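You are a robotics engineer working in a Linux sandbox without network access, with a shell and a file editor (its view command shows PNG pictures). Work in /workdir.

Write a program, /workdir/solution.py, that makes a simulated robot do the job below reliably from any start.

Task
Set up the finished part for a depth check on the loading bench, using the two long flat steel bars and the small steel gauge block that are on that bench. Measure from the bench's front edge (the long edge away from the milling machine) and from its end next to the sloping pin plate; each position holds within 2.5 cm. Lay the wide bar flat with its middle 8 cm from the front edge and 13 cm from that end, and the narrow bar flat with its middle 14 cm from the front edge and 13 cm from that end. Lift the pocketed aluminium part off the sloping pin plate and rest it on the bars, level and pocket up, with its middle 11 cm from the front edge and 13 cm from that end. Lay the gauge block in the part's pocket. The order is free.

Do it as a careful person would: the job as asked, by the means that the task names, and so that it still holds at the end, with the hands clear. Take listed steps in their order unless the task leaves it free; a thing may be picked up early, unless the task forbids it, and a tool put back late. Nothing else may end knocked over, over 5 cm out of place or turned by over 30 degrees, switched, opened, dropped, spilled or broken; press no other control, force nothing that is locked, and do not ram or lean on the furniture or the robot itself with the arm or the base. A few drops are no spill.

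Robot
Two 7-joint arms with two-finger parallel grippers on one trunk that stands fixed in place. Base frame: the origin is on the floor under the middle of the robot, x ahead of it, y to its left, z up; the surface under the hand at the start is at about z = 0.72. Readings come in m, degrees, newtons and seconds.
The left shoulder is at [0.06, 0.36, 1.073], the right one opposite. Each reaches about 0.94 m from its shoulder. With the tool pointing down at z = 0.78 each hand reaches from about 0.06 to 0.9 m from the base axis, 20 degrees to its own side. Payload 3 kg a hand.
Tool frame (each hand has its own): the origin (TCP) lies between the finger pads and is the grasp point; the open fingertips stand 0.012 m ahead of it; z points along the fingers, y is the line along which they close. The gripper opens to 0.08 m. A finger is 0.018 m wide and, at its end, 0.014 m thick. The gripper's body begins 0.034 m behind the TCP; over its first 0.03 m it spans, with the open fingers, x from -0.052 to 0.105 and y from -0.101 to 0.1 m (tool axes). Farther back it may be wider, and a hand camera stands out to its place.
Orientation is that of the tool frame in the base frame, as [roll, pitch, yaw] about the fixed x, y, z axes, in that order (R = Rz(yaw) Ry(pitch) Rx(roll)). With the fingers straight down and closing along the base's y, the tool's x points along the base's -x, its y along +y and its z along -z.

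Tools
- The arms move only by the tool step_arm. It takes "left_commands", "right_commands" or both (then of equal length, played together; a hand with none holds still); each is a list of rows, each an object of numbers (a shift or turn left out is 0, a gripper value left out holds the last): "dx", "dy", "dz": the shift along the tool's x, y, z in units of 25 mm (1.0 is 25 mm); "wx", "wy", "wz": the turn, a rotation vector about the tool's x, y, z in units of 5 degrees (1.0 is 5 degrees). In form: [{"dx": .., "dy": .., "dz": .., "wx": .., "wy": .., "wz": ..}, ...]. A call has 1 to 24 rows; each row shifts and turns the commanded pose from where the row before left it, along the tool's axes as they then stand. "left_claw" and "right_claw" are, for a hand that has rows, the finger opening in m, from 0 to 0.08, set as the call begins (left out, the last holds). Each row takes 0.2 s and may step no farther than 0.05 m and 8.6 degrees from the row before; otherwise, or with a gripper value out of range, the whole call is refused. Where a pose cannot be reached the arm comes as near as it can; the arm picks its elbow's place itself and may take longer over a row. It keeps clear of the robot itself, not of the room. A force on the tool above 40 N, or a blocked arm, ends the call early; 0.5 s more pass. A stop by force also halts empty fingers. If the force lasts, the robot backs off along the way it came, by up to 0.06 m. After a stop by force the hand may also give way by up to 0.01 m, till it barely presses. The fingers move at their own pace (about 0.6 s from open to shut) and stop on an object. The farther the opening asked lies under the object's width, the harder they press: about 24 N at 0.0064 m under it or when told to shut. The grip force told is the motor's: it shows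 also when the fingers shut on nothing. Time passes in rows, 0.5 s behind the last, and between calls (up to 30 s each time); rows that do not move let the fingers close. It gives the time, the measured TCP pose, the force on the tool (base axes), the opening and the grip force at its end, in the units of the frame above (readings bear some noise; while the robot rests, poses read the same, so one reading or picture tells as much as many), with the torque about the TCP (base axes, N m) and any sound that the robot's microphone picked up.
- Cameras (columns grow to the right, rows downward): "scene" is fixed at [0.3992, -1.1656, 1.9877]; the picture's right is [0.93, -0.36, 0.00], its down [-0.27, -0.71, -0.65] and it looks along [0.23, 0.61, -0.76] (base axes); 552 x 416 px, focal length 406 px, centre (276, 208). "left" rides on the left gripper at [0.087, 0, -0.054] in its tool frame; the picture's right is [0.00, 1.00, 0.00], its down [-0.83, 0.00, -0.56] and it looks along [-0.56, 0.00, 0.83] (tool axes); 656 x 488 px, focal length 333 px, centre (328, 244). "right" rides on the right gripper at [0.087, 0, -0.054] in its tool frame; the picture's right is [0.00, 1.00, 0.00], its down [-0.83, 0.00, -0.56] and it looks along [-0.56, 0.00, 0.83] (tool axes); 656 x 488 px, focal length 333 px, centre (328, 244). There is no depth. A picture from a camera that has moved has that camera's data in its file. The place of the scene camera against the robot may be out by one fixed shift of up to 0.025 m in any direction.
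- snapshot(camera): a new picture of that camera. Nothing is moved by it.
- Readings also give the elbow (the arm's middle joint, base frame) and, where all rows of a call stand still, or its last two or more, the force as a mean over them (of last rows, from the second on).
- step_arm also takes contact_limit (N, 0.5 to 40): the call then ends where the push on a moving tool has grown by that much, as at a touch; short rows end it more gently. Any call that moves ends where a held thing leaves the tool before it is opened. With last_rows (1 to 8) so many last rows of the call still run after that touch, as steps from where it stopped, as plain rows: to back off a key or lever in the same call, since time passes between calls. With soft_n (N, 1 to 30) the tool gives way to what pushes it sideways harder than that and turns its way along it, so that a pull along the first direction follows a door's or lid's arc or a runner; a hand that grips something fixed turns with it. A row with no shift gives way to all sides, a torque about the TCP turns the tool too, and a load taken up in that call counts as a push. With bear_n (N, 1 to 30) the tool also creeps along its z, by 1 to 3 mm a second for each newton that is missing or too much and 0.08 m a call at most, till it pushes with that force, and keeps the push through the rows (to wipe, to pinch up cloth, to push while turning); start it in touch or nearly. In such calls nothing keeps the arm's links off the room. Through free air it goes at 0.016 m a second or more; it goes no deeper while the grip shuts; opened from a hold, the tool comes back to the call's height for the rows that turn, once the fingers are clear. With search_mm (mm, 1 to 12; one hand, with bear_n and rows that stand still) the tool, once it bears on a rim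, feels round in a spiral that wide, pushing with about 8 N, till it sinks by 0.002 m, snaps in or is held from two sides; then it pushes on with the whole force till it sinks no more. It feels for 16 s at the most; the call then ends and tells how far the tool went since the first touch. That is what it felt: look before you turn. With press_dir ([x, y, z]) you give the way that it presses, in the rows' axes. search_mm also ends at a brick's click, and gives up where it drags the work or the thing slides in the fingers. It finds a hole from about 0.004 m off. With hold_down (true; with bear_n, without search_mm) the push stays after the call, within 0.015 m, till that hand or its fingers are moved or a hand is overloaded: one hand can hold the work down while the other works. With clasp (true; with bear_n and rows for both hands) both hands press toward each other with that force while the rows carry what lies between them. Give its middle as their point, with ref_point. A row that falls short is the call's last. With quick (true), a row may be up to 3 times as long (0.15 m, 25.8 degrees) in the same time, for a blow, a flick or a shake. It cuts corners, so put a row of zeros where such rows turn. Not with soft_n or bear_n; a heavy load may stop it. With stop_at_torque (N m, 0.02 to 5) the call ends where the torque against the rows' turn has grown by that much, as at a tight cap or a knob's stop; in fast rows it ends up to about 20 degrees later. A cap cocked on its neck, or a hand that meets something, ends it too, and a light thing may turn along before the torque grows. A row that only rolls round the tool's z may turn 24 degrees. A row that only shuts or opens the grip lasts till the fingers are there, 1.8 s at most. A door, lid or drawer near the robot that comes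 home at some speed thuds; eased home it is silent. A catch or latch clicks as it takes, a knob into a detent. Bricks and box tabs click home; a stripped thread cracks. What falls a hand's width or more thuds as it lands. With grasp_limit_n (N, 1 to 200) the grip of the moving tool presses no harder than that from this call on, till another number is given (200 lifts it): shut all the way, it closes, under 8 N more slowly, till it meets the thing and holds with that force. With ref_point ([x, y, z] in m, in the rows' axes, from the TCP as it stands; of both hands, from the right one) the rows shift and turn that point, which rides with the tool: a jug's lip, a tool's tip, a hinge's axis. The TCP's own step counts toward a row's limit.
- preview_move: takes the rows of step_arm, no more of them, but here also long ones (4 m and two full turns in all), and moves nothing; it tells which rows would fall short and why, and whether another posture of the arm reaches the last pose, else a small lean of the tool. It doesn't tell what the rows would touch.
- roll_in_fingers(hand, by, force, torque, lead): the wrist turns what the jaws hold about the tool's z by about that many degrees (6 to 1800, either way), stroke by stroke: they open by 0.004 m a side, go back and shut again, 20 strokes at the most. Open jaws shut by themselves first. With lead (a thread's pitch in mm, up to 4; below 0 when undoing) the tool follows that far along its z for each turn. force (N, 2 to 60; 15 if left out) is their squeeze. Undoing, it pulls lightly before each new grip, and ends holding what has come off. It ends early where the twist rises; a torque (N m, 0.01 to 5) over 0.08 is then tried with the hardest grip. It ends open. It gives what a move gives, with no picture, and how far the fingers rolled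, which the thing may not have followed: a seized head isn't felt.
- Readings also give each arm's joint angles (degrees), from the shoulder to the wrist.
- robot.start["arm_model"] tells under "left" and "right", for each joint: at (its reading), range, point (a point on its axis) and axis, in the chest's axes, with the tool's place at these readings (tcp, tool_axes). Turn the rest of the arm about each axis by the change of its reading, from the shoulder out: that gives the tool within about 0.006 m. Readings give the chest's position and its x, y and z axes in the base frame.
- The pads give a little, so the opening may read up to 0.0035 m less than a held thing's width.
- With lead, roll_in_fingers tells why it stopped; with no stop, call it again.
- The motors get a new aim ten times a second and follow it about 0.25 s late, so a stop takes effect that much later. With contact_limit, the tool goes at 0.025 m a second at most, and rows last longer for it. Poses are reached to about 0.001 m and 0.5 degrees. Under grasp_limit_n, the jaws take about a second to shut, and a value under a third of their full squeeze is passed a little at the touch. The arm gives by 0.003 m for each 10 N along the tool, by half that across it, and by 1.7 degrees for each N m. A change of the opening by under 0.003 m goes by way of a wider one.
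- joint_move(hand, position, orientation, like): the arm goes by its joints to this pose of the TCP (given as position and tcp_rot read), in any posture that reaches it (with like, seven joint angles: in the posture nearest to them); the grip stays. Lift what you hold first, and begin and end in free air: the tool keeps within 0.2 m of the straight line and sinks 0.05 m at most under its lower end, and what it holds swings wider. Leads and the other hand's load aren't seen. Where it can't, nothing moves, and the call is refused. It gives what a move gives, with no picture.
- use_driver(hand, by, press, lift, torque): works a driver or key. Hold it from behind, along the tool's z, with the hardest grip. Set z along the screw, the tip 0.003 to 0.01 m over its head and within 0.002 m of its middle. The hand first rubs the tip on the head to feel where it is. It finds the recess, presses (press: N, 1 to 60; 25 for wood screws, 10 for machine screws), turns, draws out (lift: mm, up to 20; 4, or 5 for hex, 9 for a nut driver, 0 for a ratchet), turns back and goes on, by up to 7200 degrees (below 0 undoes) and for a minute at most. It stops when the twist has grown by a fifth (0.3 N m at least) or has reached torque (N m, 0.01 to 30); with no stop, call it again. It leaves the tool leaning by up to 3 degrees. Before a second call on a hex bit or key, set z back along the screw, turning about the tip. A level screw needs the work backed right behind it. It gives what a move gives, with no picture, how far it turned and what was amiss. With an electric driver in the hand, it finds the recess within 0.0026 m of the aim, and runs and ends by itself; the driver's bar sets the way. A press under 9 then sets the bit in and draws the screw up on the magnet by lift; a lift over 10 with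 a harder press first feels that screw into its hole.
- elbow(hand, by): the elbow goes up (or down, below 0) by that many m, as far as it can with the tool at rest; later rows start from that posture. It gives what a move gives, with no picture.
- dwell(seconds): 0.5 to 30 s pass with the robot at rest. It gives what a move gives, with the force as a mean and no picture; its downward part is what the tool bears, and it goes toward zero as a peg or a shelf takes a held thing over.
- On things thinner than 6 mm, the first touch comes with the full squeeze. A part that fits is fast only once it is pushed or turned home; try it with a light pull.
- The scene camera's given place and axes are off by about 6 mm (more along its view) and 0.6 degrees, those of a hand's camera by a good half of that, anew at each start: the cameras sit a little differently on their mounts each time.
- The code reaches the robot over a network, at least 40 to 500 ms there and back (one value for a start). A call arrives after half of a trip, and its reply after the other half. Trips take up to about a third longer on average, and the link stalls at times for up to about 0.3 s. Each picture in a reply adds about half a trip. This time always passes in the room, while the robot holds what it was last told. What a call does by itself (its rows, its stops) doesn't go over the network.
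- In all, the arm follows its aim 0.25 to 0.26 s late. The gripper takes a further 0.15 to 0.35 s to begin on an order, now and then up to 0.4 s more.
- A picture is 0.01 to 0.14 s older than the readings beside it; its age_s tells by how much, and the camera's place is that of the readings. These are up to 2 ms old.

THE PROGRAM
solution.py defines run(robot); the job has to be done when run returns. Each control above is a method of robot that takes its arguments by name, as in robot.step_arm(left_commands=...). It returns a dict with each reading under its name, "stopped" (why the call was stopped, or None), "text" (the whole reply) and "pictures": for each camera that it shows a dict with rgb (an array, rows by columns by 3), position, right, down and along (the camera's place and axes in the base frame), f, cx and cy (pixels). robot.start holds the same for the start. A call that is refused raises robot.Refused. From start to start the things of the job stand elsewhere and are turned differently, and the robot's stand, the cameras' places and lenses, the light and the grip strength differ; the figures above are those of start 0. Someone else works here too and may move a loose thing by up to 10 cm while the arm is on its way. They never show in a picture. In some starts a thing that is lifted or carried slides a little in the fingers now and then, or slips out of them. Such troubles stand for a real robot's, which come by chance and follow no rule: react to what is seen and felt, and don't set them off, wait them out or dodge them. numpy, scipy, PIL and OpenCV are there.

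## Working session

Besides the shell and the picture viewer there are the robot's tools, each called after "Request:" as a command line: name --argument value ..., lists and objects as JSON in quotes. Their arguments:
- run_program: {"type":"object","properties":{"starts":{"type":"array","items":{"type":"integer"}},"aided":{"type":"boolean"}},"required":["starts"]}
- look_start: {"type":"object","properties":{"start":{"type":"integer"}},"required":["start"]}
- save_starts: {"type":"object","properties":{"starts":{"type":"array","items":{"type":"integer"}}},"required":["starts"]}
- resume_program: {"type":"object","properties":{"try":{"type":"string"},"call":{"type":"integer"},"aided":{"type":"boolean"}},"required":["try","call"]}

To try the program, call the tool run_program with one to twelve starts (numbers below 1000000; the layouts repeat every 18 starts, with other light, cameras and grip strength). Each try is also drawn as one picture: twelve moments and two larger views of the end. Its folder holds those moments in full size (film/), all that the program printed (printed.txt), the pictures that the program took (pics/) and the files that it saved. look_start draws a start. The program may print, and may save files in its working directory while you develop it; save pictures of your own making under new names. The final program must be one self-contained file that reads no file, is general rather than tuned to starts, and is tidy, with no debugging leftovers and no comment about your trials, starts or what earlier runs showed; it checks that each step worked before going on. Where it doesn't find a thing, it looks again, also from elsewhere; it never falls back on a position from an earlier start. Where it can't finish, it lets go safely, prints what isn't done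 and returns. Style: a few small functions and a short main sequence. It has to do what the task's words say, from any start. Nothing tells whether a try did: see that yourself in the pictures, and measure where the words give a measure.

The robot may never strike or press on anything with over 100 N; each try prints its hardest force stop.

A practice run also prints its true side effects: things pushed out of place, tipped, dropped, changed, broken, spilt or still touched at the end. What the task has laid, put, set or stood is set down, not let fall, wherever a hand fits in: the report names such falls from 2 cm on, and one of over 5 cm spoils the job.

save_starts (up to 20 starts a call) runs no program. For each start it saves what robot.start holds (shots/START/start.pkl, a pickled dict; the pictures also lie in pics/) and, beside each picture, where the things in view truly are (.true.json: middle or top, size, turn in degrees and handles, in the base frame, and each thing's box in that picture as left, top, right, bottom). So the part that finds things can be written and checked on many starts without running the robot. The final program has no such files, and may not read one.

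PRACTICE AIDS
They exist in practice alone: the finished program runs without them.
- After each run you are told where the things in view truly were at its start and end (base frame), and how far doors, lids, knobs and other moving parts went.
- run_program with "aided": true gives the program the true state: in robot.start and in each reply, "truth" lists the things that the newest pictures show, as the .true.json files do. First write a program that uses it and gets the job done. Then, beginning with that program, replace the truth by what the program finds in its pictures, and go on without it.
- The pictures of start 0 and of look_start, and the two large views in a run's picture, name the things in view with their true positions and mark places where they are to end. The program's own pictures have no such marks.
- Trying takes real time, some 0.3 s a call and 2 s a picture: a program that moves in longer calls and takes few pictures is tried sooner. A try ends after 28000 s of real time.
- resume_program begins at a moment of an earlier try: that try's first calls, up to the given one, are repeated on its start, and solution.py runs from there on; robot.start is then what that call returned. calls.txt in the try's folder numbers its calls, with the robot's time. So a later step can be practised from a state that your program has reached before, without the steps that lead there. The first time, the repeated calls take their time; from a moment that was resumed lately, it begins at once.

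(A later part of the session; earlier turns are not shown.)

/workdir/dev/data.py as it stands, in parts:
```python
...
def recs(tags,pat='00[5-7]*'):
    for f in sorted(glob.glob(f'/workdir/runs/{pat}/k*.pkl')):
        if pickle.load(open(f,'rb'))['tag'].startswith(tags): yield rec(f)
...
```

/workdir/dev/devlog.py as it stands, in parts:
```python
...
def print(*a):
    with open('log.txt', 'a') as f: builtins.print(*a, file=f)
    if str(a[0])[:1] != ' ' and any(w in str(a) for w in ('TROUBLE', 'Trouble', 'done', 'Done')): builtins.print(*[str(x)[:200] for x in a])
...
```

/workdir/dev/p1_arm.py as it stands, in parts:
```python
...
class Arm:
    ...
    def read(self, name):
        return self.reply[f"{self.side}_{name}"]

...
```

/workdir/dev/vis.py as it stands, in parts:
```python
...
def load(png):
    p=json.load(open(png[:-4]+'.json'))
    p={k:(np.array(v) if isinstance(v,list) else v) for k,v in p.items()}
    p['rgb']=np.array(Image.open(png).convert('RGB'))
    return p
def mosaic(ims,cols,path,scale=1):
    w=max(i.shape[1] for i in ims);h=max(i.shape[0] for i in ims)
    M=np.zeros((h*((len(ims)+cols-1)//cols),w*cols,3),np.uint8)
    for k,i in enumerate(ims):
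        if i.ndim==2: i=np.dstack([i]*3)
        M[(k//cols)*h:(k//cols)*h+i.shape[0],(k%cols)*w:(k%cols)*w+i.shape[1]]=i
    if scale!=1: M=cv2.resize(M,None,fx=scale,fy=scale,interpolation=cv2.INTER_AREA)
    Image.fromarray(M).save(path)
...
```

View /workdir/v/a.png

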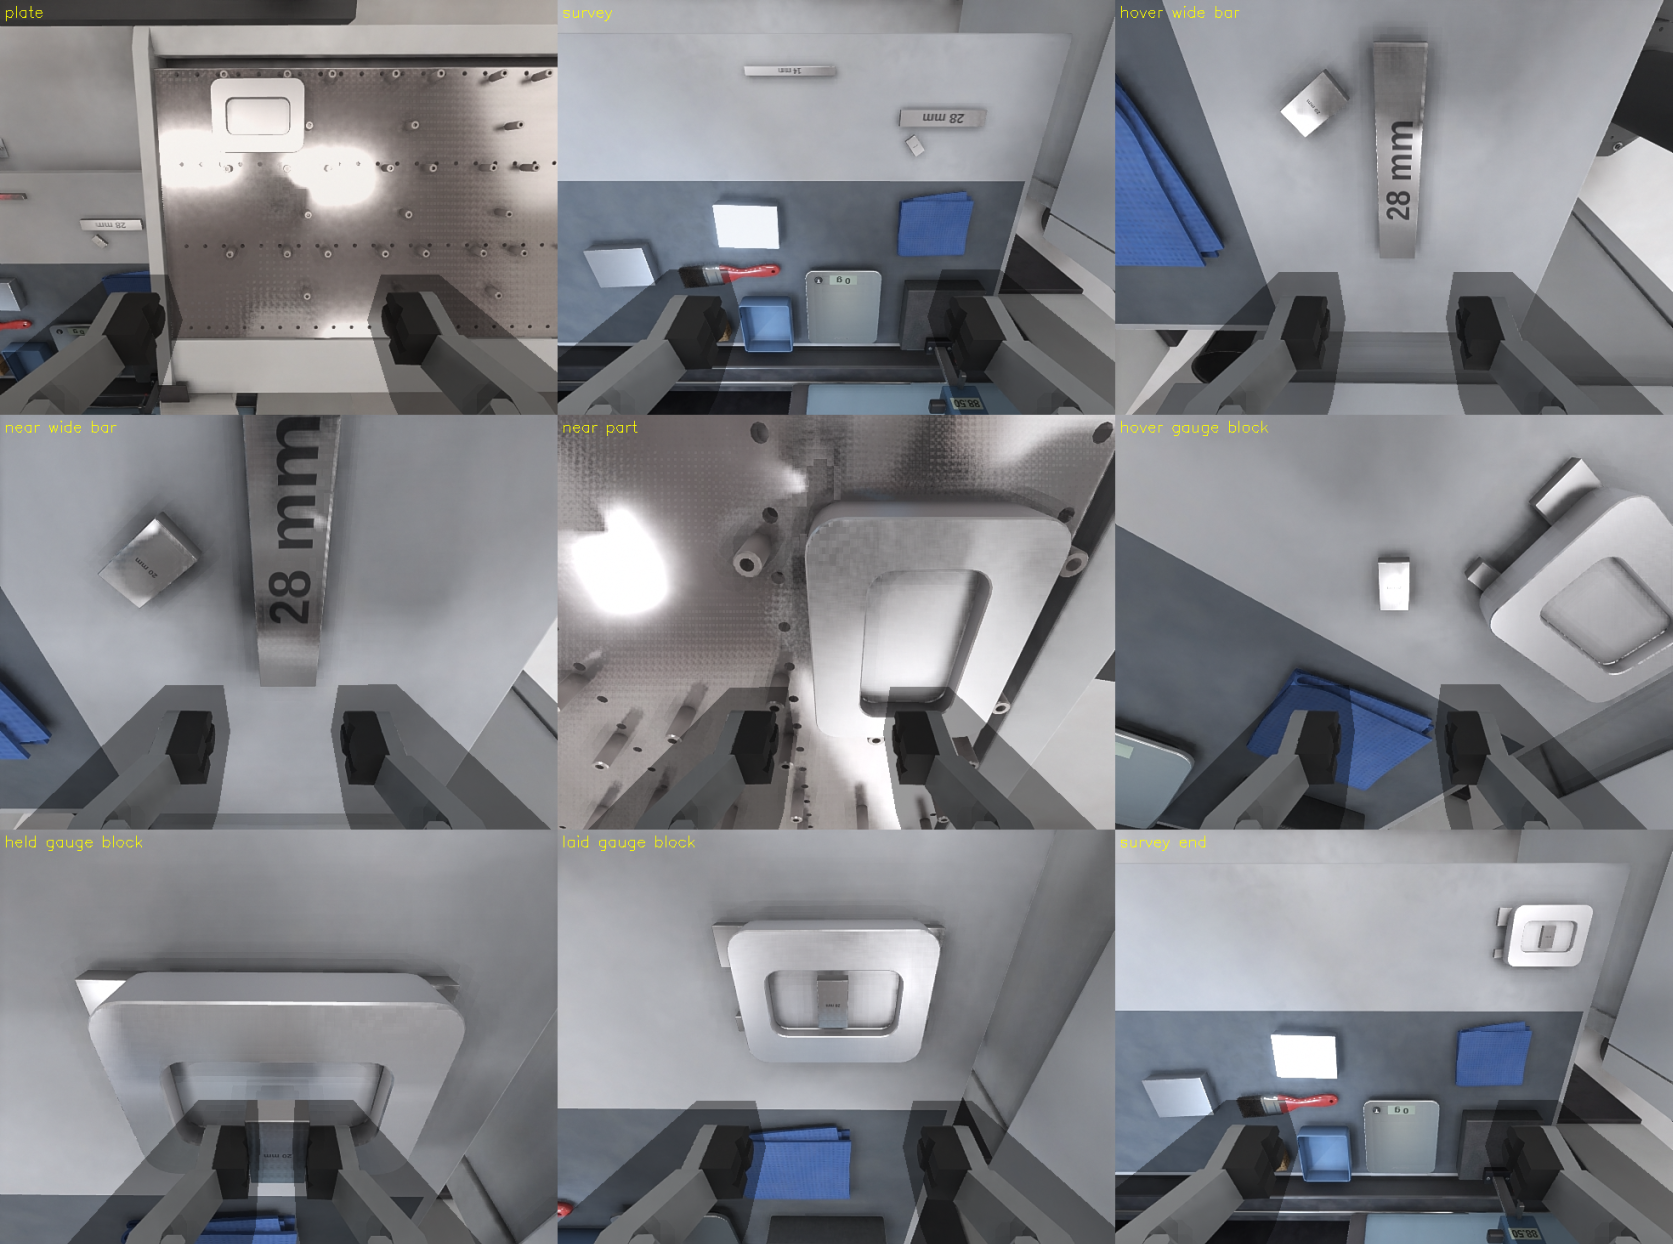

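```bash
cd /workdir && ls -la . dev runs | head -100 && cat dev/p0_head.py dev/devlog.py dev/p1_arm.py
```

```text
.:
total 48
drwxr-xr-x  8 agent agent  4096 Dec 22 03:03 .
drwxr-xr-x 22 root  root   4096 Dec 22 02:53 ..
drwxr-xr-x  2 agent agent  4096 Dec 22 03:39 dev
drwxr-xr-x  2 agent agent  4096 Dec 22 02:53 pics
drwxr-xr-x 29 agent agent  4096 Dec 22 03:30 runs
drwxr-xr-x 20 agent agent  4096 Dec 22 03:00 shots
-rw-r--r--  1 agent agent 15165 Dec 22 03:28 solution.py
drwxr-xr-x  3 agent agent  4096 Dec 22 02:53 start0
drwxr-xr-x  2 agent agent  4096 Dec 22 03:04 v

dev:
total 72
drwxr-xr-x 2 agent agent 4096 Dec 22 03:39 .
drwxr-xr-x 8 agent agent 4096 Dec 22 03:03 ..
-rw-r--r-- 1 agent agent 6388 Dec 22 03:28 aided.py
-rw-r--r-- 1 agent agent 1379 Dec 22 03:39 data.py
-rw-r--r-- 1 agent agent 1269 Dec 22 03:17 devlog.py
-rw-r--r-- 1 agent agent  638 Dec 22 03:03 e1.py
-rw-r--r-- 1 agent agent 1272 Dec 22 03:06 e2.py
-rwxr-xr-x 1 agent agent  208 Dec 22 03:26 lg.sh
-rw-r--r-- 1 agent agent 2339 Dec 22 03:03 lib0.py
-rw-r--r-- 1 agent agent 2189 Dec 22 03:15 p0_head.py
-rw-r--r-- 1 agent agent 5319 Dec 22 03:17 p1_arm.py
-rw-r--r-- 1 agent agent 6066 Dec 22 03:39 p2_see.py
-rw-r--r-- 1 agent agent  351 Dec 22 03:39 t1.py
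-rw-r--r-- 1 agent agent 1108 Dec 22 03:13 tri.py
-rw-r--r-- 1 agent agent 1730 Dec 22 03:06 vis.py

runs:
total 116
drwxr-xr-x 29 agent agent 4096 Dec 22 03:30 .
drwxr-xr-x  8 agent agent 4096 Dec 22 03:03 ..
drwxr-xr-x  4 agent agent 4096 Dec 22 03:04 002_start0
drwxr-xr-x  4 agent agent 4096 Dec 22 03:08 003_start0
drwxr-xr-x  4 agent agent 4096 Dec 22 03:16 004_start0
drwxr-xr-x  4 agent agent 4096 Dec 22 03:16 004_start1
drwxr-xr-x  4 agent agent 4096 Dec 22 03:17 004_start14
drwxr-xr-x  4 agent agent 4096 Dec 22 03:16 004_start17
drwxr-xr-x  4 agent agent 4096 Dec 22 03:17 004_start3
drwxr-xr-x  4 agent agent 4096 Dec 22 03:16 004_start5
drwxr-xr-x  4 agent agent 4096 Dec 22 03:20 005_start17
drwxr-xr-x  4 agent agent 4096 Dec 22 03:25 006_start1
drwxr-xr-x  4 agent agent 4096 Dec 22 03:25 006_start11
drwxr-xr-x  4 agent agent 4096 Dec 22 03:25 006_start14
drwxr-xr-x  4 agent agent 4096 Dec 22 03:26 006_start17
drwxr-xr-x  4 agent agent 4096 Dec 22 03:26 006_start3
drwxr-xr-x  4 agent agent 4096 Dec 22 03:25 006_start5
drwxr-xr-x  4 agent agent 4096 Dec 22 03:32 007_start20
drwxr-xr-x  4 agent agent 4096 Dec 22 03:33 007_start21
drwxr-xr-x  4 agent agent 4096 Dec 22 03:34 007_start22
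drwxr-xr-x  4 agent agent 4096 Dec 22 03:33 007_start24
drwxr-xr-x  4 agent agent 4096 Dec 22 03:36 007_start25
drwxr-xr-x  4 agent agent 4096 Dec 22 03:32 007_start26
drwxr-xr-x  4 agent agent 4096 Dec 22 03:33 007_start27
drwxr-xr-x  4 agent agent 4096 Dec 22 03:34 007_start28
drwxr-xr-x  4 agent agent 4096 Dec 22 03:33 007_start30
drwxr-xr-x  4 agent agent 4096 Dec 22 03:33 007_start31
drwxr-xr-x  4 agent agent 4096 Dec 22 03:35 007_start33
drwxr-xr-x  4 agent agent 4096 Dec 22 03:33 007_start34
"""Sets up the milled part on two steel bars for a depth check.

Poses are 4 x 4 matrices in the base frame. The bench's frame lies on its top, at the corner of the
front edge and the end by the pin plate, with x toward the machine and y toward the pin plate.
A thing's frame lies in the middle of its top face, with x along its length.
"""
from itertools import product

import cv2
import numpy as np
from numpy.linalg import inv, norm
from scipy import ndimage
from scipy.spatial.transform import Rotation

WIDE, NARROW, BLOCK, PART = "wide bar", "narrow bar", "gauge block", "part"
SIZE = {WIDE: (0.150, 0.028, 0.010), NARROW: (0.150, 0.014, 0.010),
        BLOCK: (0.035, 0.020, 0.009), PART: (0.125, 0.096, 0.025)}
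POCKET = (0.086, 0.049, 0.010)
WALL = (SIZE[PART][1] - POCKET[1]) / 2
FROM_FRONT = {WIDE: 0.08, NARROW: 0.14, PART: 0.11}
FROM_END = 0.13

BENCH_Z = 0.72
MAT_CORNER = (0.25, -0.01)        # of the dark mat, in the bench's frame
PLATE_SLOPE, PLATE_Z = 14, 0.25   # the pin plate, and its height abreast of the bench's front edge
CARRY = 0.045                     # clears what lies on the bench, and the pins


class Trouble(Exception):
    """A step went wrong; the job goes on from a fresh look."""


# ---------------------------------------------------------------- geometry

def frame(x=0.0, y=0.0, z=0.0, yaw=0.0, pitch=0.0, roll=0.0):
    pose = np.eye(4)
    pose[:3, :3] = Rotation.from_euler("xyz", [roll, pitch, yaw], degrees=True).as_matrix()
    pose[:3, 3] = x, y, z
    return pose


def apply(pose, points):
    return np.asarray(points) @ pose[:3, :3].T + pose[:3, 3]


def turned(pose, rotvec):
    """The pose turned about its own origin by a rotation vector in base axes."""
    out = pose.copy()
    out[:3, :3] = Rotation.from_rotvec(rotvec).as_matrix() @ pose[:3, :3]
    return out


def raised(pose, height):
    return frame(z=height) @ pose


def heading(pose):
    return np.degrees(np.arctan2(pose[1, 0], pose[0, 0]))


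def wrap(angle, period=360):
    return (angle + period / 2) % period - period / 2


def apart(a, b):
    return norm(a[:3, 3] - b[:3, 3])


DOWN = frame(pitch=180)   # fingers down, the hand's camera looking toward +x


import pickle
import builtins
def print(*a):
    with open('log.txt', 'a') as f: builtins.print(*a, file=f)
    if str(a[0])[:1] != ' ' and any(w in str(a) for w in ('TROUBLE', 'Trouble', 'done', 'Done')): builtins.print(*[str(x)[:200] for x in a])
TAG = ['']
COUNT = [0]
def tt(things):
    T = {}
    for t in things or []:
        n = t['name']
        if n == 'steel parallel': n = 'wide bar' if t['size'][1] > 0.02 else 'narrow bar'
        T[{'loading bench top': 'bench', 'milled part': 'part'}.get(n, n)] = t
    return T
def log(arm):
    r = arm.reply
    extra = [l for l in r['text'].split('\n') if not l.startswith(('left', 'right', 'chest', 'time_s', 'stopped'))]
    print('   ', r['time_s'], arm.side[0], arm.read('position'), 'F', arm.read('contact_force'), 'o', arm.read('opening'), arm.read('grasp_force'),
          [round(j) for j in arm.read('joint angles')], (r['stopped'] or '')[:100], extra or '')
def keep(arm, picture):
    COUNT[0] += 1
    d = {k: v for k, v in picture.items() if k != 'rgb'}
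    d['png'] = cv2.imencode('.png', picture['rgb'])[1]
    pickle.dump({'pic': d, 'truth': arm.reply.get('truth'), 'tag': TAG[0], 'side': arm.side}, open('k%03d.pkl' % COUNT[0], 'wb'))
    print('    picture', COUNT[0], TAG[0])
    return picture
# ---------------------------------------------------------------- arms

class Arm:
    """One arm: its reach, straight moves, its gripper and its camera."""

    def __init__(self, robot, side):
        self.robot, self.side, self.reply = robot, side, robot.start
        self.shoulder = np.add(robot.start["chest position"], robot.start["arm_model"][side]["point"][0])
        self.mid_twist = -45 if side == "left" else 45
        picture = robot.start["pictures"][side]
        camera = np.eye(4)
        camera[:3] = np.transpose([picture[k] for k in ("right", "down", "along", "position")])
        self.mount = inv(self.pose) @ camera

    def read(self, name):
        return self.reply[f"{self.side}_{name}"]

    @property
    def pose(self):
        return frame(*self.read("position"), *self.read("tcp_rot")[::-1])

    def posture(self, pose):
        """Distance from shoulder to wrist, the arm's bearing, and the hand's twist and lean."""
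        axis = pose[:3, 2]
        span = pose[:3, 3] - 0.207 * axis - self.shoulder
        stretch = np.hypot(span @ axis, norm(span - (span @ axis) * axis) - 0.088)
        bearing = np.degrees(np.arctan2(span[1], span[0]))
        lean = np.array([axis[1], -axis[0], 0]) / np.sinc(np.arccos(min(1, -axis[2])) / np.pi)
        twist = wrap(heading(turned(pose, -lean) @ DOWN) - bearing - self.mid_twist)
        return stretch, bearing, twist, lean

    def reaches(self, pose):
        stretch, _, twist, _ = self.posture(pose)
        return 0.222 < stretch < 0.712 and abs(twist) < 165

    def leaned_into_reach(self, pose):
        bearing = np.radians(self.posture(pose)[1])
        outward = np.array([np.sin(bearing), -np.cos(bearing), 0])
        poses = (turned(pose, np.radians(angle) * outward) for angle in range(0, 24, 2))
        return next(filter(self.reaches, poses), pose)

    def rows(self, start, goal, step, turn):
        """Rows along the straight line, eased at both ends, turning the way that the wrist allows."""
        (_, bearing0, twist0, lean0), (_, bearing1, twist1, lean1) = self.posture(start), self.posture(goal)
        yaw = bearing1 + twist1 - bearing0 - twist0
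        angle = abs(yaw) + np.degrees(norm(lean1 - lean0))
        count = int(1.5 * max(apart(start, goal) / step, angle / turn)) + 1
        rows, last = [], start
        for t in np.linspace(0, 1, count + 1)[1:]:
            t = t * t * (3 - 2 * t)
            place = start[:3, 3] + t * (goal - start)[:3, 3]
            pose = frame(*place, self.mid_twist + bearing0 + twist0 + t * yaw) @ DOWN
            pose = turned(pose, lean0 + t * (lean1 - lean0))
            change, last = inv(last) @ pose, pose
            spin = Rotation.from_matrix(change[:3, :3]).as_rotvec(degrees=True)
            values = [*change[:3, 3] / 0.025, *spin / 5]
            rows.append(dict(zip(("dx", "dy", "dz", "wx", "wy", "wz"), map(float, values))))
        return rows

    def can_follow(self, poses):
        rows = [row for a, b in zip([self.pose] + poses, poses) for row in self.rows(a, b, 0.4, 70)]
        reply = self.robot.preview_move(**{f"{self.side}_commands": rows[:24]})
        print('   preview', self.side, len(rows), reply['text'][:170])  #DEV
        return "fall short" not in reply["text"]

    def step(self, rows, opening=None, **limits):
        if opening is not None:
            limits[f"{self.side}_claw"] = float(opening)
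        self.reply = self.robot.step_arm(**{f"{self.side}_commands": rows}, **limits)
        log(self)  #DEV
        return self.reply["stopped"]

    def move(self, goal, opening=None, step=0.045):
        """Goes through free air, and makes sure that it has arrived."""
        for _ in range(3):
            rows = self.rows(self.pose, goal, step, 8)
            for first in range(0, len(rows), 24):
                stop = self.step(rows[first:first + 24], opening)
                if stop:
                    raise Trouble(f"the {self.side} arm stopped: {stop}")
            if apart(self.pose, goal) < 0.004:
                return
        raise Trouble(f"the {self.side} arm fell short")

    def feel(self, goal, force):
        """Creeps toward the goal till it touches something; tells how far it stayed from it."""
        self.step(self.rows(self.pose, goal, 0.005, 8)[:24], contact_limit=force)
        return apart(self.pose, goal)

    def grip(self, opening):
        self.step([{}] * 6, opening)
        return self.read("opening")

    def look(self):
        shot = self.robot.snapshot(camera=self.side)
        self.reply = dict(self.reply, truth=shot.get('truth'))  #DEV
        picture = dict(shot["pictures"][self.side], tool=self.pose, opening=self.read("opening"))
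        keep(self, picture)  #DEV
        return picture

    def view(self, target, distance):
        """Takes a picture of the target frame's origin, facing along its x, as steeply as the arm can."""
        for slant in range(15, 60, 8):
            sight = frame(*target[:3, 3], heading(target)) @ frame(pitch=-slant)
            camera = sight @ frame(z=distance, pitch=-8) @ frame(yaw=90, roll=180)
            pose = camera @ inv(self.mount)
            if self.reaches(pose):
                self.move(pose, 0.08)
                return self.look()
        raise Trouble(f"the {self.side} camera cannot get there")
```

```bash
cd /workdir && cat dev/p2_see.py dev/aided.py dev/data.py dev/vis.py dev/lg.sh; nproc; free -g
```

```text
# ---------------------------------------------------------------- seeing

def project(picture, points):
    """Columns and rows of points in a picture, with pixel centres at whole numbers."""
    rays = points - picture["position"]
    scale = picture["f"] / np.maximum(rays @ picture["along"], 1e-3)
    return np.stack([rays @ picture["right"] * scale + picture["cx"] - 0.5,
                     rays @ picture["down"] * scale + picture["cy"] - 0.5], -1).astype(np.float32)


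def sample(image, pixels):
    return cv2.remap(image, pixels, None, cv2.INTER_LINEAR)


def unhidden(picture):
    """1 where the hand's own fingers do not cover the picture."""
    mask = np.ones(picture["rgb"].shape[:2], np.float32)
    for side in (-1, 1):
        finger = [(x, side * (picture["opening"] / 2 + y), z) for x in (-0.013, 0.013)
                  for y, z in ((-0.003, 0.014), (0.017, 0.014), (-0.003, -0.014), (0.005, -0.06), (0.05, -0.06))]
        hull = cv2.convexHull(project(picture, apply(picture["tool"], finger)).astype(np.int32))
        cv2.fillConvexPoly(mask, hull, 0)
    return mask


def overhead(picture, plane, half, pitch):
    """The picture as seen square on to a plane: log colours, where they are valid, and their x, y."""
    grid = np.mgrid[-half[0]:half[0]:pitch, -half[1]:half[1]:pitch].transpose(1, 2, 0)
    pixels = project(picture, apply(plane, np.dstack([grid, np.zeros(grid.shape[:2])])))
    shrink = pitch * picture["f"] / norm(plane[:3, 3] - picture["position"])
    colours = cv2.GaussianBlur(np.log(picture["rgb"] + np.float32(10)), (0, 0), max(0.3, 0.4 * shrink))
    valid = cv2.erode(sample(unhidden(picture), pixels), np.ones((7, 7))) > 0.99
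    return sample(colours, pixels), valid, grid


def slopes(colours, blur=0.8):
    """Gradient of the brightness as complex numbers: along the first axis, plus i times along the second."""
    first, second = np.gradient(cv2.GaussianBlur(colours.mean(2), (0, 0), blur))
    return first + 1j * second


def edges(colours, valid):
    """Edges of any contrast and sign: size up to 1, angle twice that of the edge's normal."""
    slope = slopes(colours)
    grain = max(0.006, 3 * np.median(abs(slope[valid]))) if valid.any() else 1
    return valid * slope ** 2 / (cv2.dilate(abs(slope), np.ones((3, 3))) ** 2 + grain ** 2)


def soften(field, blur):
    return cv2.GaussianBlur(np.dstack([field.real, field.imag]).astype(np.float32), (0, 0), blur)


def outline(size, count=12):
    """Points and normals on the straight edges of a top face, side by side."""
    boxes = [(*size[:2], 0.012), (*POCKET[:2], 0.008)] if size == SIZE[PART] else [(*size[:2], 0.001)]
    points, normals = [], []
    for (length, width, corner), axis, sign in product(boxes, (0, 1), (-1, 1)):
        half = np.array([length, width, 0]) / 2
        normal, along = sign * np.eye(3)[axis], np.eye(3)[1 - axis]
        points.append(half * normal + np.linspace(-1, 1, count)[:, None] * along * (half - corner))
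        normals.append([normal] * count)
    return np.array(points), np.array(normals)


def agreement(sides):
    """One score from those of an outline's sides (first axis), led by the weaker ones."""
    return np.sqrt(np.maximum(sides, 0) + 0.01).mean(0) ** 2


def search(picture, plane, half, size, count):
    """The likeliest poses of a top face that lies in the plane."""
    pitch = max(0.001, 0.8 * norm(plane[:3, 3] - picture["position"]) / picture["f"])
    colours, valid, grid = overhead(picture, plane, np.add(half, size[0] / 2), pitch)
    field = soften(edges(colours, valid), 1.0)
    points, normals = outline(size, 8)
    pad, (rows, columns) = int(size[0] / pitch), valid.shape
    best, best_yaw = np.zeros((2, rows, columns))
    for yaw in np.arange(0, 180, 3 if size[0] > 0.05 else 9):
        aligned = np.pad(field @ np.float32([np.cos(np.radians(2 * yaw)), np.sin(np.radians(2 * yaw))]), pad)
        shifts = np.rint(apply(frame(yaw=yaw), points) / pitch).astype(int) + pad
        score = agreement(np.array([sum(aligned[i:i + rows, j:j + columns] for i, j, _ in side) / len(side)
                                    * (1 if normal[0, 0] else -1) for side, normal in zip(shifts, normals)]))
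        best_yaw[score > best] = yaw
        best = np.maximum(best, score)
    best *= (best == ndimage.maximum_filter(best, 7)) & (abs(grid) < half).all(2)
    peaks = zip(*np.unravel_index(np.argsort(-best, None)[:count], best.shape))
    return [plane @ frame(*grid[peak], 0, best_yaw[peak]) for peak in peaks]


def fit(picture, pose, size, spread):
    """Lays an outline on the picture's edges. spread: how far off x, y, z (m) and the turns (degrees) may be."""
    if "edges" not in picture:
        field = edges(np.log(picture["rgb"] + np.float32(10)), unhidden(picture) > 0)
        picture["edges"] = {blur: soften(field, blur) for blur in (0.7, 1.5, 3, 6)}
    points, normals = outline(size)
    ends = np.stack([points, points + 0.001 * np.cross(normals, (0, 0, 1))]).reshape(-1, 3)

    def scores(tries, blur):
        turns = Rotation.from_rotvec(tries[:, 3:], degrees=True).as_matrix()
        pixels = project(picture, apply(pose, ends @ turns.transpose(0, 2, 1) + tries[:, None, :3]))
        here, ahead = np.split(pixels, 2, axis=1)
        direction = np.exp(2j * np.arctan2(*(ahead - here).transpose(2, 0, 1)))
        match = -(sample(picture["edges"][blur], here) @ (1, 1j) * direction.conj()).real
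        return agreement(match.reshape(len(tries), len(points), -1).mean(2).T)

    random, mean, scatter = np.random.default_rng(0), np.zeros(6), np.diag(spread)
    blurred = max(spread[:3]) * picture["f"] / norm(pose[:3, 3] - picture["position"]) / 2
    for blur in np.repeat([b for b in (6, 3, 1.5, 0.7) if b <= max(blurred, 1.5)], 5):
        tries = mean + random.normal(size=(250, len(scatter))) @ scatter
        elite = tries[np.argsort(-scores(tries, blur))[:30]]
        scatter, mean = (elite - mean) / np.sqrt(len(elite)), elite.mean(0)
    return scores(mean[None], 0.7)[0], pose @ turned(frame(*mean[:3]), np.radians(mean[3:]))


def true_pose(arm, name, bench):
    t = tt(arm.reply['truth'])[name]
    yaw = t['yaw'] + (90 if name == BLOCK else 0)
    P = frame(*t['centre'], yaw)
    if name == PART and t['tilt'] > 8:
        P = frame(*t['centre'], heading(bench)) @ frame(pitch=-t['tilt']) @ frame(yaw=yaw - heading(bench))
    return P @ frame(z=SIZE[name][2] / 2)

def tool_at(foot, lean, roll, opening):
    rise = 0.012*np.cos(np.radians(lean)) + 0.009*abs(np.sin(np.radians(lean))) + (opening/2+0.014)*abs(np.sin(np.radians(roll)))
    return foot @ frame(z=rise) @ DOWN @ frame(pitch=lean, roll=roll)

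def plans(arms, name, at, goal):
    L, W, H = SIZE[name]
    if name == PART: feet = [(frame(0, s*(W-WALL)/2, -POCKET[2], yaw), WALL) for s in (1,-1) for yaw in (0,180)]; leans=(0,8,-8)
    elif name == BLOCK: feet = [(frame(0,0,-H,yaw), L if yaw % 180 else W) for yaw in (0,90,180,270)]; leans=(0,-8,8,16,24,30,36)
    else: feet = [(frame(0,0,-H,yaw), W) for yaw in (0,180)]; leans=(0,-8,8,16,24)
    out=[]
    for arm,(foot,width),lean in product(arms,feet,leans):
        o=width+0.018
        picks=[(abs(roll)*3+abs(skew)*.7, tool_at(at@foot@frame(yaw=skew),lean,roll,o)) for roll in (0,4,-4,7,-7) for skew in ((0,15,-15) if name==BLOCK else (0,))]
        turns=(0,180) if name!=BLOCK else (90-heading(foot),270-heading(foot))
        puts=[(abs(roll)*2, tool_at(goal@frame(yaw=t)@foot,lean,roll,width)) for roll in (0,4,-4,7,-7) for t in turns]
        picks=[p for p in picks if arm.reaches(p[1])]
        for c1,pick in picks:
            for c2,put in puts:
                if arm.reaches(put):
                    yaw=abs(arm.posture(pick)[2]-arm.posture(put)[2])
                    cam=(inv(goal)@put)[:3,0]
                    cost=c1+c2+abs(lean)+yaw/20+abs(arm.posture(pick)[2])/50+(3 if arm.side=='left' else 0)+(3 if width==L else 0)+5*max(0,(inv(BENCH[0])@put)[1,0])
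                    out.append((cost,arm,pick,put,width,lean))
    return sorted(out,key=lambda p:p[0])
BENCH=[None]
def rest(arm):
    s=1 if arm.side=='left' else -1
    return frame(0.34, s*0.66, 1.28, s*30) @ DOWN

def transfer(arms, name, goal, bench):
    at = true_pose(arms[0], name, bench)
    if tt(arms[0].reply['truth'])[name]['tilt']>40: return
    ps = plans(arms, name, at, goal)
    print(name, 'plans', len(ps))
    plate = bench @ frame(z=PLATE_Z, pitch=-PLATE_SLOPE)
    for cost, arm, pick, put, width, lean in ps[:12]:
        hover = pick @ frame(z=-0.11)
        high = arm.leaned_into_reach(raised(hover, max(0, (1.15 if name==PART else 0.9) - hover[2,3])))
        way=[raised(pick,CARRY), raised(put, CARRY if name!=BLOCK else 0.025)]
        if name==PART:
            hold=inv(at)@pick
            yaw=heading(inv(plate)@at); yaw2=heading(inv(bench)@put@inv(hold))
            way=[at@frame(z=CARRY)@hold]+[arm.leaned_into_reach(plate@frame(x,y,0.025+CARRY,w)@hold) for x,y,w in ((0.07,0.12,yaw),(0.11,-0.13,yaw2))]+way[1:]
        print('  plan',round(cost,1),arm.side,'lean',lean,'width',width,np.round(pick[:3,3],3),[round(float(arm.posture(p)[k]),3) for p in (pick,put) for k in (0,2)])
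        other=arms[1] if arm is arms[0] else arms[0]
        if other.pose[1,3]**2<0.55**2:
            other.move(other.leaned_into_reach(raised(other.pose,max(0,1.15-other.pose[2,3])))); other.move(rest(other))
        if arm.can_follow([high,hover,pick]+way+[put]): break
    else: raise Trouble('no plan')
    if name==PART and arm.pose[2,3]<1.1: arm.move(arm.leaned_into_reach(raised(arm.pose,1.15-arm.pose[2,3])))
    arm.move(high,width+0.018); arm.move(hover); TAG[0]='hover '+name; arm.look()
    if apart(true_pose(arm,name,bench),at)>0.004: raise Trouble('MOVED before hover %s'%tt(arm.reply['truth'])[name])
    arm.move(pick@frame(z=-0.045)); TAG[0]='near '+name; arm.look()
    if apart(true_pose(arm,name,bench),at)>0.004: raise Trouble('MOVED before near %s'%tt(arm.reply['truth'])[name])
    print('  short',arm.feel(pick@frame(z=0.004),3))
    arm.move(arm.pose@frame(z=-0.001))
    o=arm.grip(0)
    if abs(o-width)>0.004: raise Trouble('MISSED %s'%tt(arm.reply['truth'])[name])
    for p in way:
        arm.move(p,step=0.025); print('      ',tt(arm.reply['truth'])[name], 'inhand', np.round((inv(arm.pose)@true_pose(arm,name,bench))[:3,3],4))
        if arm.read('opening')<width-0.005: raise Trouble('LOST at way %d'%[id(w) for w in way].index(id(p)))
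    TAG[0]='held '+name; arm.look()
    print('  short',arm.feel(raised(put,-0.004),4)); print('      ',tt(arm.reply['truth'])[name])
    arm.grip(width+0.008)
    arm.move(raised(arm.pose,0.03)); arm.move(put@frame(z=-0.11),0.06 if name!=PART else 0.08); TAG[0]='laid '+name; arm.look()
    print('  error',np.round((inv(goal)@true_pose(arm,name,bench))[:3,3],4))
    arms[0].reply=dict(arms[0].reply,truth=arm.reply['truth'])

def run(robot):
    t=tt(robot.start['truth'])['bench']
    bench=frame(*t['top'],t['yaw']+90)@frame(-0.35,0.6); BENCH[0]=bench
    right,left=arms=[Arm(robot,'right'),Arm(robot,'left')]
    plate = bench @ frame(z=PLATE_Z, pitch=-PLATE_SLOPE)
    TAG[0]='plate'; left.view(plate@frame(-0.08,0.22),0.42); left.view(plate@frame(-0.13,0.2),0.28)
    left.move(rest(left))
    TAG[0]='survey'; right.view(bench@frame(0.22,-0.38),0.55)
    TAG[0]='close'
    for y in (-0.6,-0.3): right.view(bench@frame(0.22,y),0.42)
    for name in (WIDE,NARROW,PART,BLOCK):
        for k in range(4):
            try:
                goal=bench@frame(FROM_FRONT[name],-FROM_END,0.035 if name==PART else 0.01,90) if name!=BLOCK else true_pose(right,PART,bench)@frame(z=-0.001)
                transfer(arms,name,goal,bench); break
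            except Trouble as e:
                print('TROUBLE',name,str(e)[:60])
                for a in arms:
                    a.reply=robot.dwell(seconds=0.5)
                    if a.pose[2,3]<1.1:
                        a.grip(a.read('opening')+0.01 if a.read('opening')<0.07 else 0.08); a.move(a.leaned_into_reach(raised(a.pose,0.06)))
                        TAG[0]='after trouble'; a.look(); t=tt(a.reply['truth'])[name]; print('TROUBLE now',np.round(apply(inv(bench),t['centre']),3),t['yaw'],t['tilt'])
    for a in arms:
        if a.pose[2,3]<1.1: a.move(a.leaned_into_reach(raised(a.pose,1.15-a.pose[2,3])))
    left.move(rest(left))
    TAG[0]='survey end'; right.view(bench@frame(0.22,-0.38),0.55)
    TAG[0]='goal end'; right.view(bench@frame(0.11,-0.13),0.3)
import sys,glob,pickle,time; sys.path.insert(0,'/workdir/dev')
from vis import mosaic
for f in ('p0_head','p1_arm','p2_see'): exec(open(f'/workdir/dev/{f}.py').read())
def tt(things):
    T = {}
    for t in things or []:
        n = t['name']
        if n == 'steel parallel': n = 'wide bar' if t['size'][1] > 0.02 else 'narrow bar'
        T[{'loading bench top': 'bench', 'milled part': 'part'}.get(n, n)] = t
    return T
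def rec(f):
    d=pickle.load(open(f,'rb')); p=d['pic']; p['rgb']=cv2.imdecode(p.pop('png'),1); d['T']=T=tt(d['truth']); d['f']=f
    if 'bench' in T: d['bench']=frame(*T['bench']['top'],T['bench']['yaw']+90)@frame(-0.35,0.6)
    return d
def tpose(d,name):
    t=d['T'][name]; yaw=t['yaw']+(90 if name==BLOCK else 0); P=frame(*t['centre'],yaw); b=d['bench']
    if name==PART and t['tilt']>12: P=frame(*t['centre'],heading(b))@frame(pitch=-t['tilt'])@frame(yaw=yaw-heading(b))
    return P@frame(z=SIZE[name][2]/2)
def recs(tags,pat='00[5-7]*'):
    for f in sorted(glob.glob(f'/workdir/runs/{pat}/k*.pkl')):
        if pickle.load(open(f,'rb'))['tag'].startswith(tags): yield rec(f)
def draw(p,pose,size,img=None,col=(255,0,0)):
    img=p['rgb'].copy() if img is None else img
    for u in project(p,apply(pose,outline(size)[0].reshape(-1,3))):
        if abs(u).max()<5000: cv2.circle(img,(int(round(u[0])),int(round(u[1]))),1,col,-1)
    return img
import numpy as np, cv2, pickle, json, glob
from PIL import Image
def project(p, X):
    d=np.asarray(X)-p['position']
    z=d@p['along']
    return np.stack([p['cx']+p['f']*(d@p['right'])/z, p['cy']+p['f']*(d@p['down'])/z],-1)
def rectify(p, o, ex, ey, w, h, res):
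    xs=(np.arange(int(w/res))+.5)*res-w/2; ys=(np.arange(int(h/res))+.5)*res-h/2
    X=o+xs[None,:,None]*ex+ys[:,None,None]*ey
    uv=(project(p,X)-0.5).astype(np.float32)
    return cv2.remap(p['rgb'],uv[...,0],uv[...,1],cv2.INTER_CUBIC)
def load(png):
    p=json.load(open(png[:-4]+'.json'))
    p={k:(np.array(v) if isinstance(v,list) else v) for k,v in p.items()}
    p['rgb']=np.array(Image.open(png).convert('RGB'))
    return p
def mosaic(ims,cols,path,scale=1):
    w=max(i.shape[1] for i in ims);h=max(i.shape[0] for i in ims)
    M=np.zeros((h*((len(ims)+cols-1)//cols),w*cols,3),np.uint8)
    for k,i in enumerate(ims):
        if i.ndim==2: i=np.dstack([i]*3)
        M[(k//cols)*h:(k//cols)*h+i.shape[0],(k%cols)*w:(k%cols)*w+i.shape[1]]=i
    if scale!=1: M=cv2.resize(M,None,fx=scale,fy=scale,interpolation=cv2.INTER_AREA)
    Image.fromarray(M).save(path)
def truth_things(things):
    T={}
    for t in things:
        n=t['name']
        if n=='steel parallel': n='wide' if t['size'][1]>0.02 else 'narrow'
        n={'loading bench top':'bench','milled part':'part','gauge block':'block'}.get(n,n)
        T[n]=t
    return T
def bench_frame(T):
    y=np.radians(T['bench']['yaw']+90)
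    ex=np.array([np.cos(y),np.sin(y),0]); ey=np.array([-np.sin(y),np.cos(y),0])
    return np.array(T['bench']['top'])-0.35*ex+0.6*ey, ex, ey
def start_truth(i):
    return truth_things(json.load(open(f'/workdir/shots/{i}/pics/000_scene.true.json'))['things'])
#!/bin/bash
# lg.sh run pattern before after
grep -v picture runs/$1/log.txt | sed "s/'size'[^]]*], //; s/{'name': //; s/'foot_top_z.*}//; s/stopped in //" | grep -B$3 -A$4 -m${5:-1} "$2" | cut -c1-${W:-170}
2
               total        used        free      shared  buff/cache   available
Mem:               3           0           3           0           0           3
Swap:              0           0           0
```

View /workdir/start0/pics/000_scene.png

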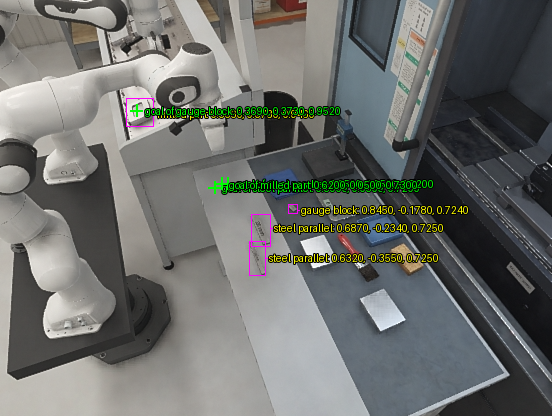

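```bash
cd /workdir && cat > dev/t2.py <<'E'
exec(open('/workdir/dev/data.py').read())
ims=[d['pic']['rgb'] for d in recs(('survey',),'007*') if d['tag']=='survey']
print(len(ims))
mosaic(ims[:6],3,'/workdir/v/a.png',0.9)
ims=[]
for i in range(18):
    s=pickle.load(open(f'/workdir/shots/{i}/start.pkl','rb'))
    ims.append(s['pictures']['right']['rgb'])
mosaic(ims,6,'/workdir/v/b.png',0.45)
E
python3 dev/t2.py
```

```text
12
```

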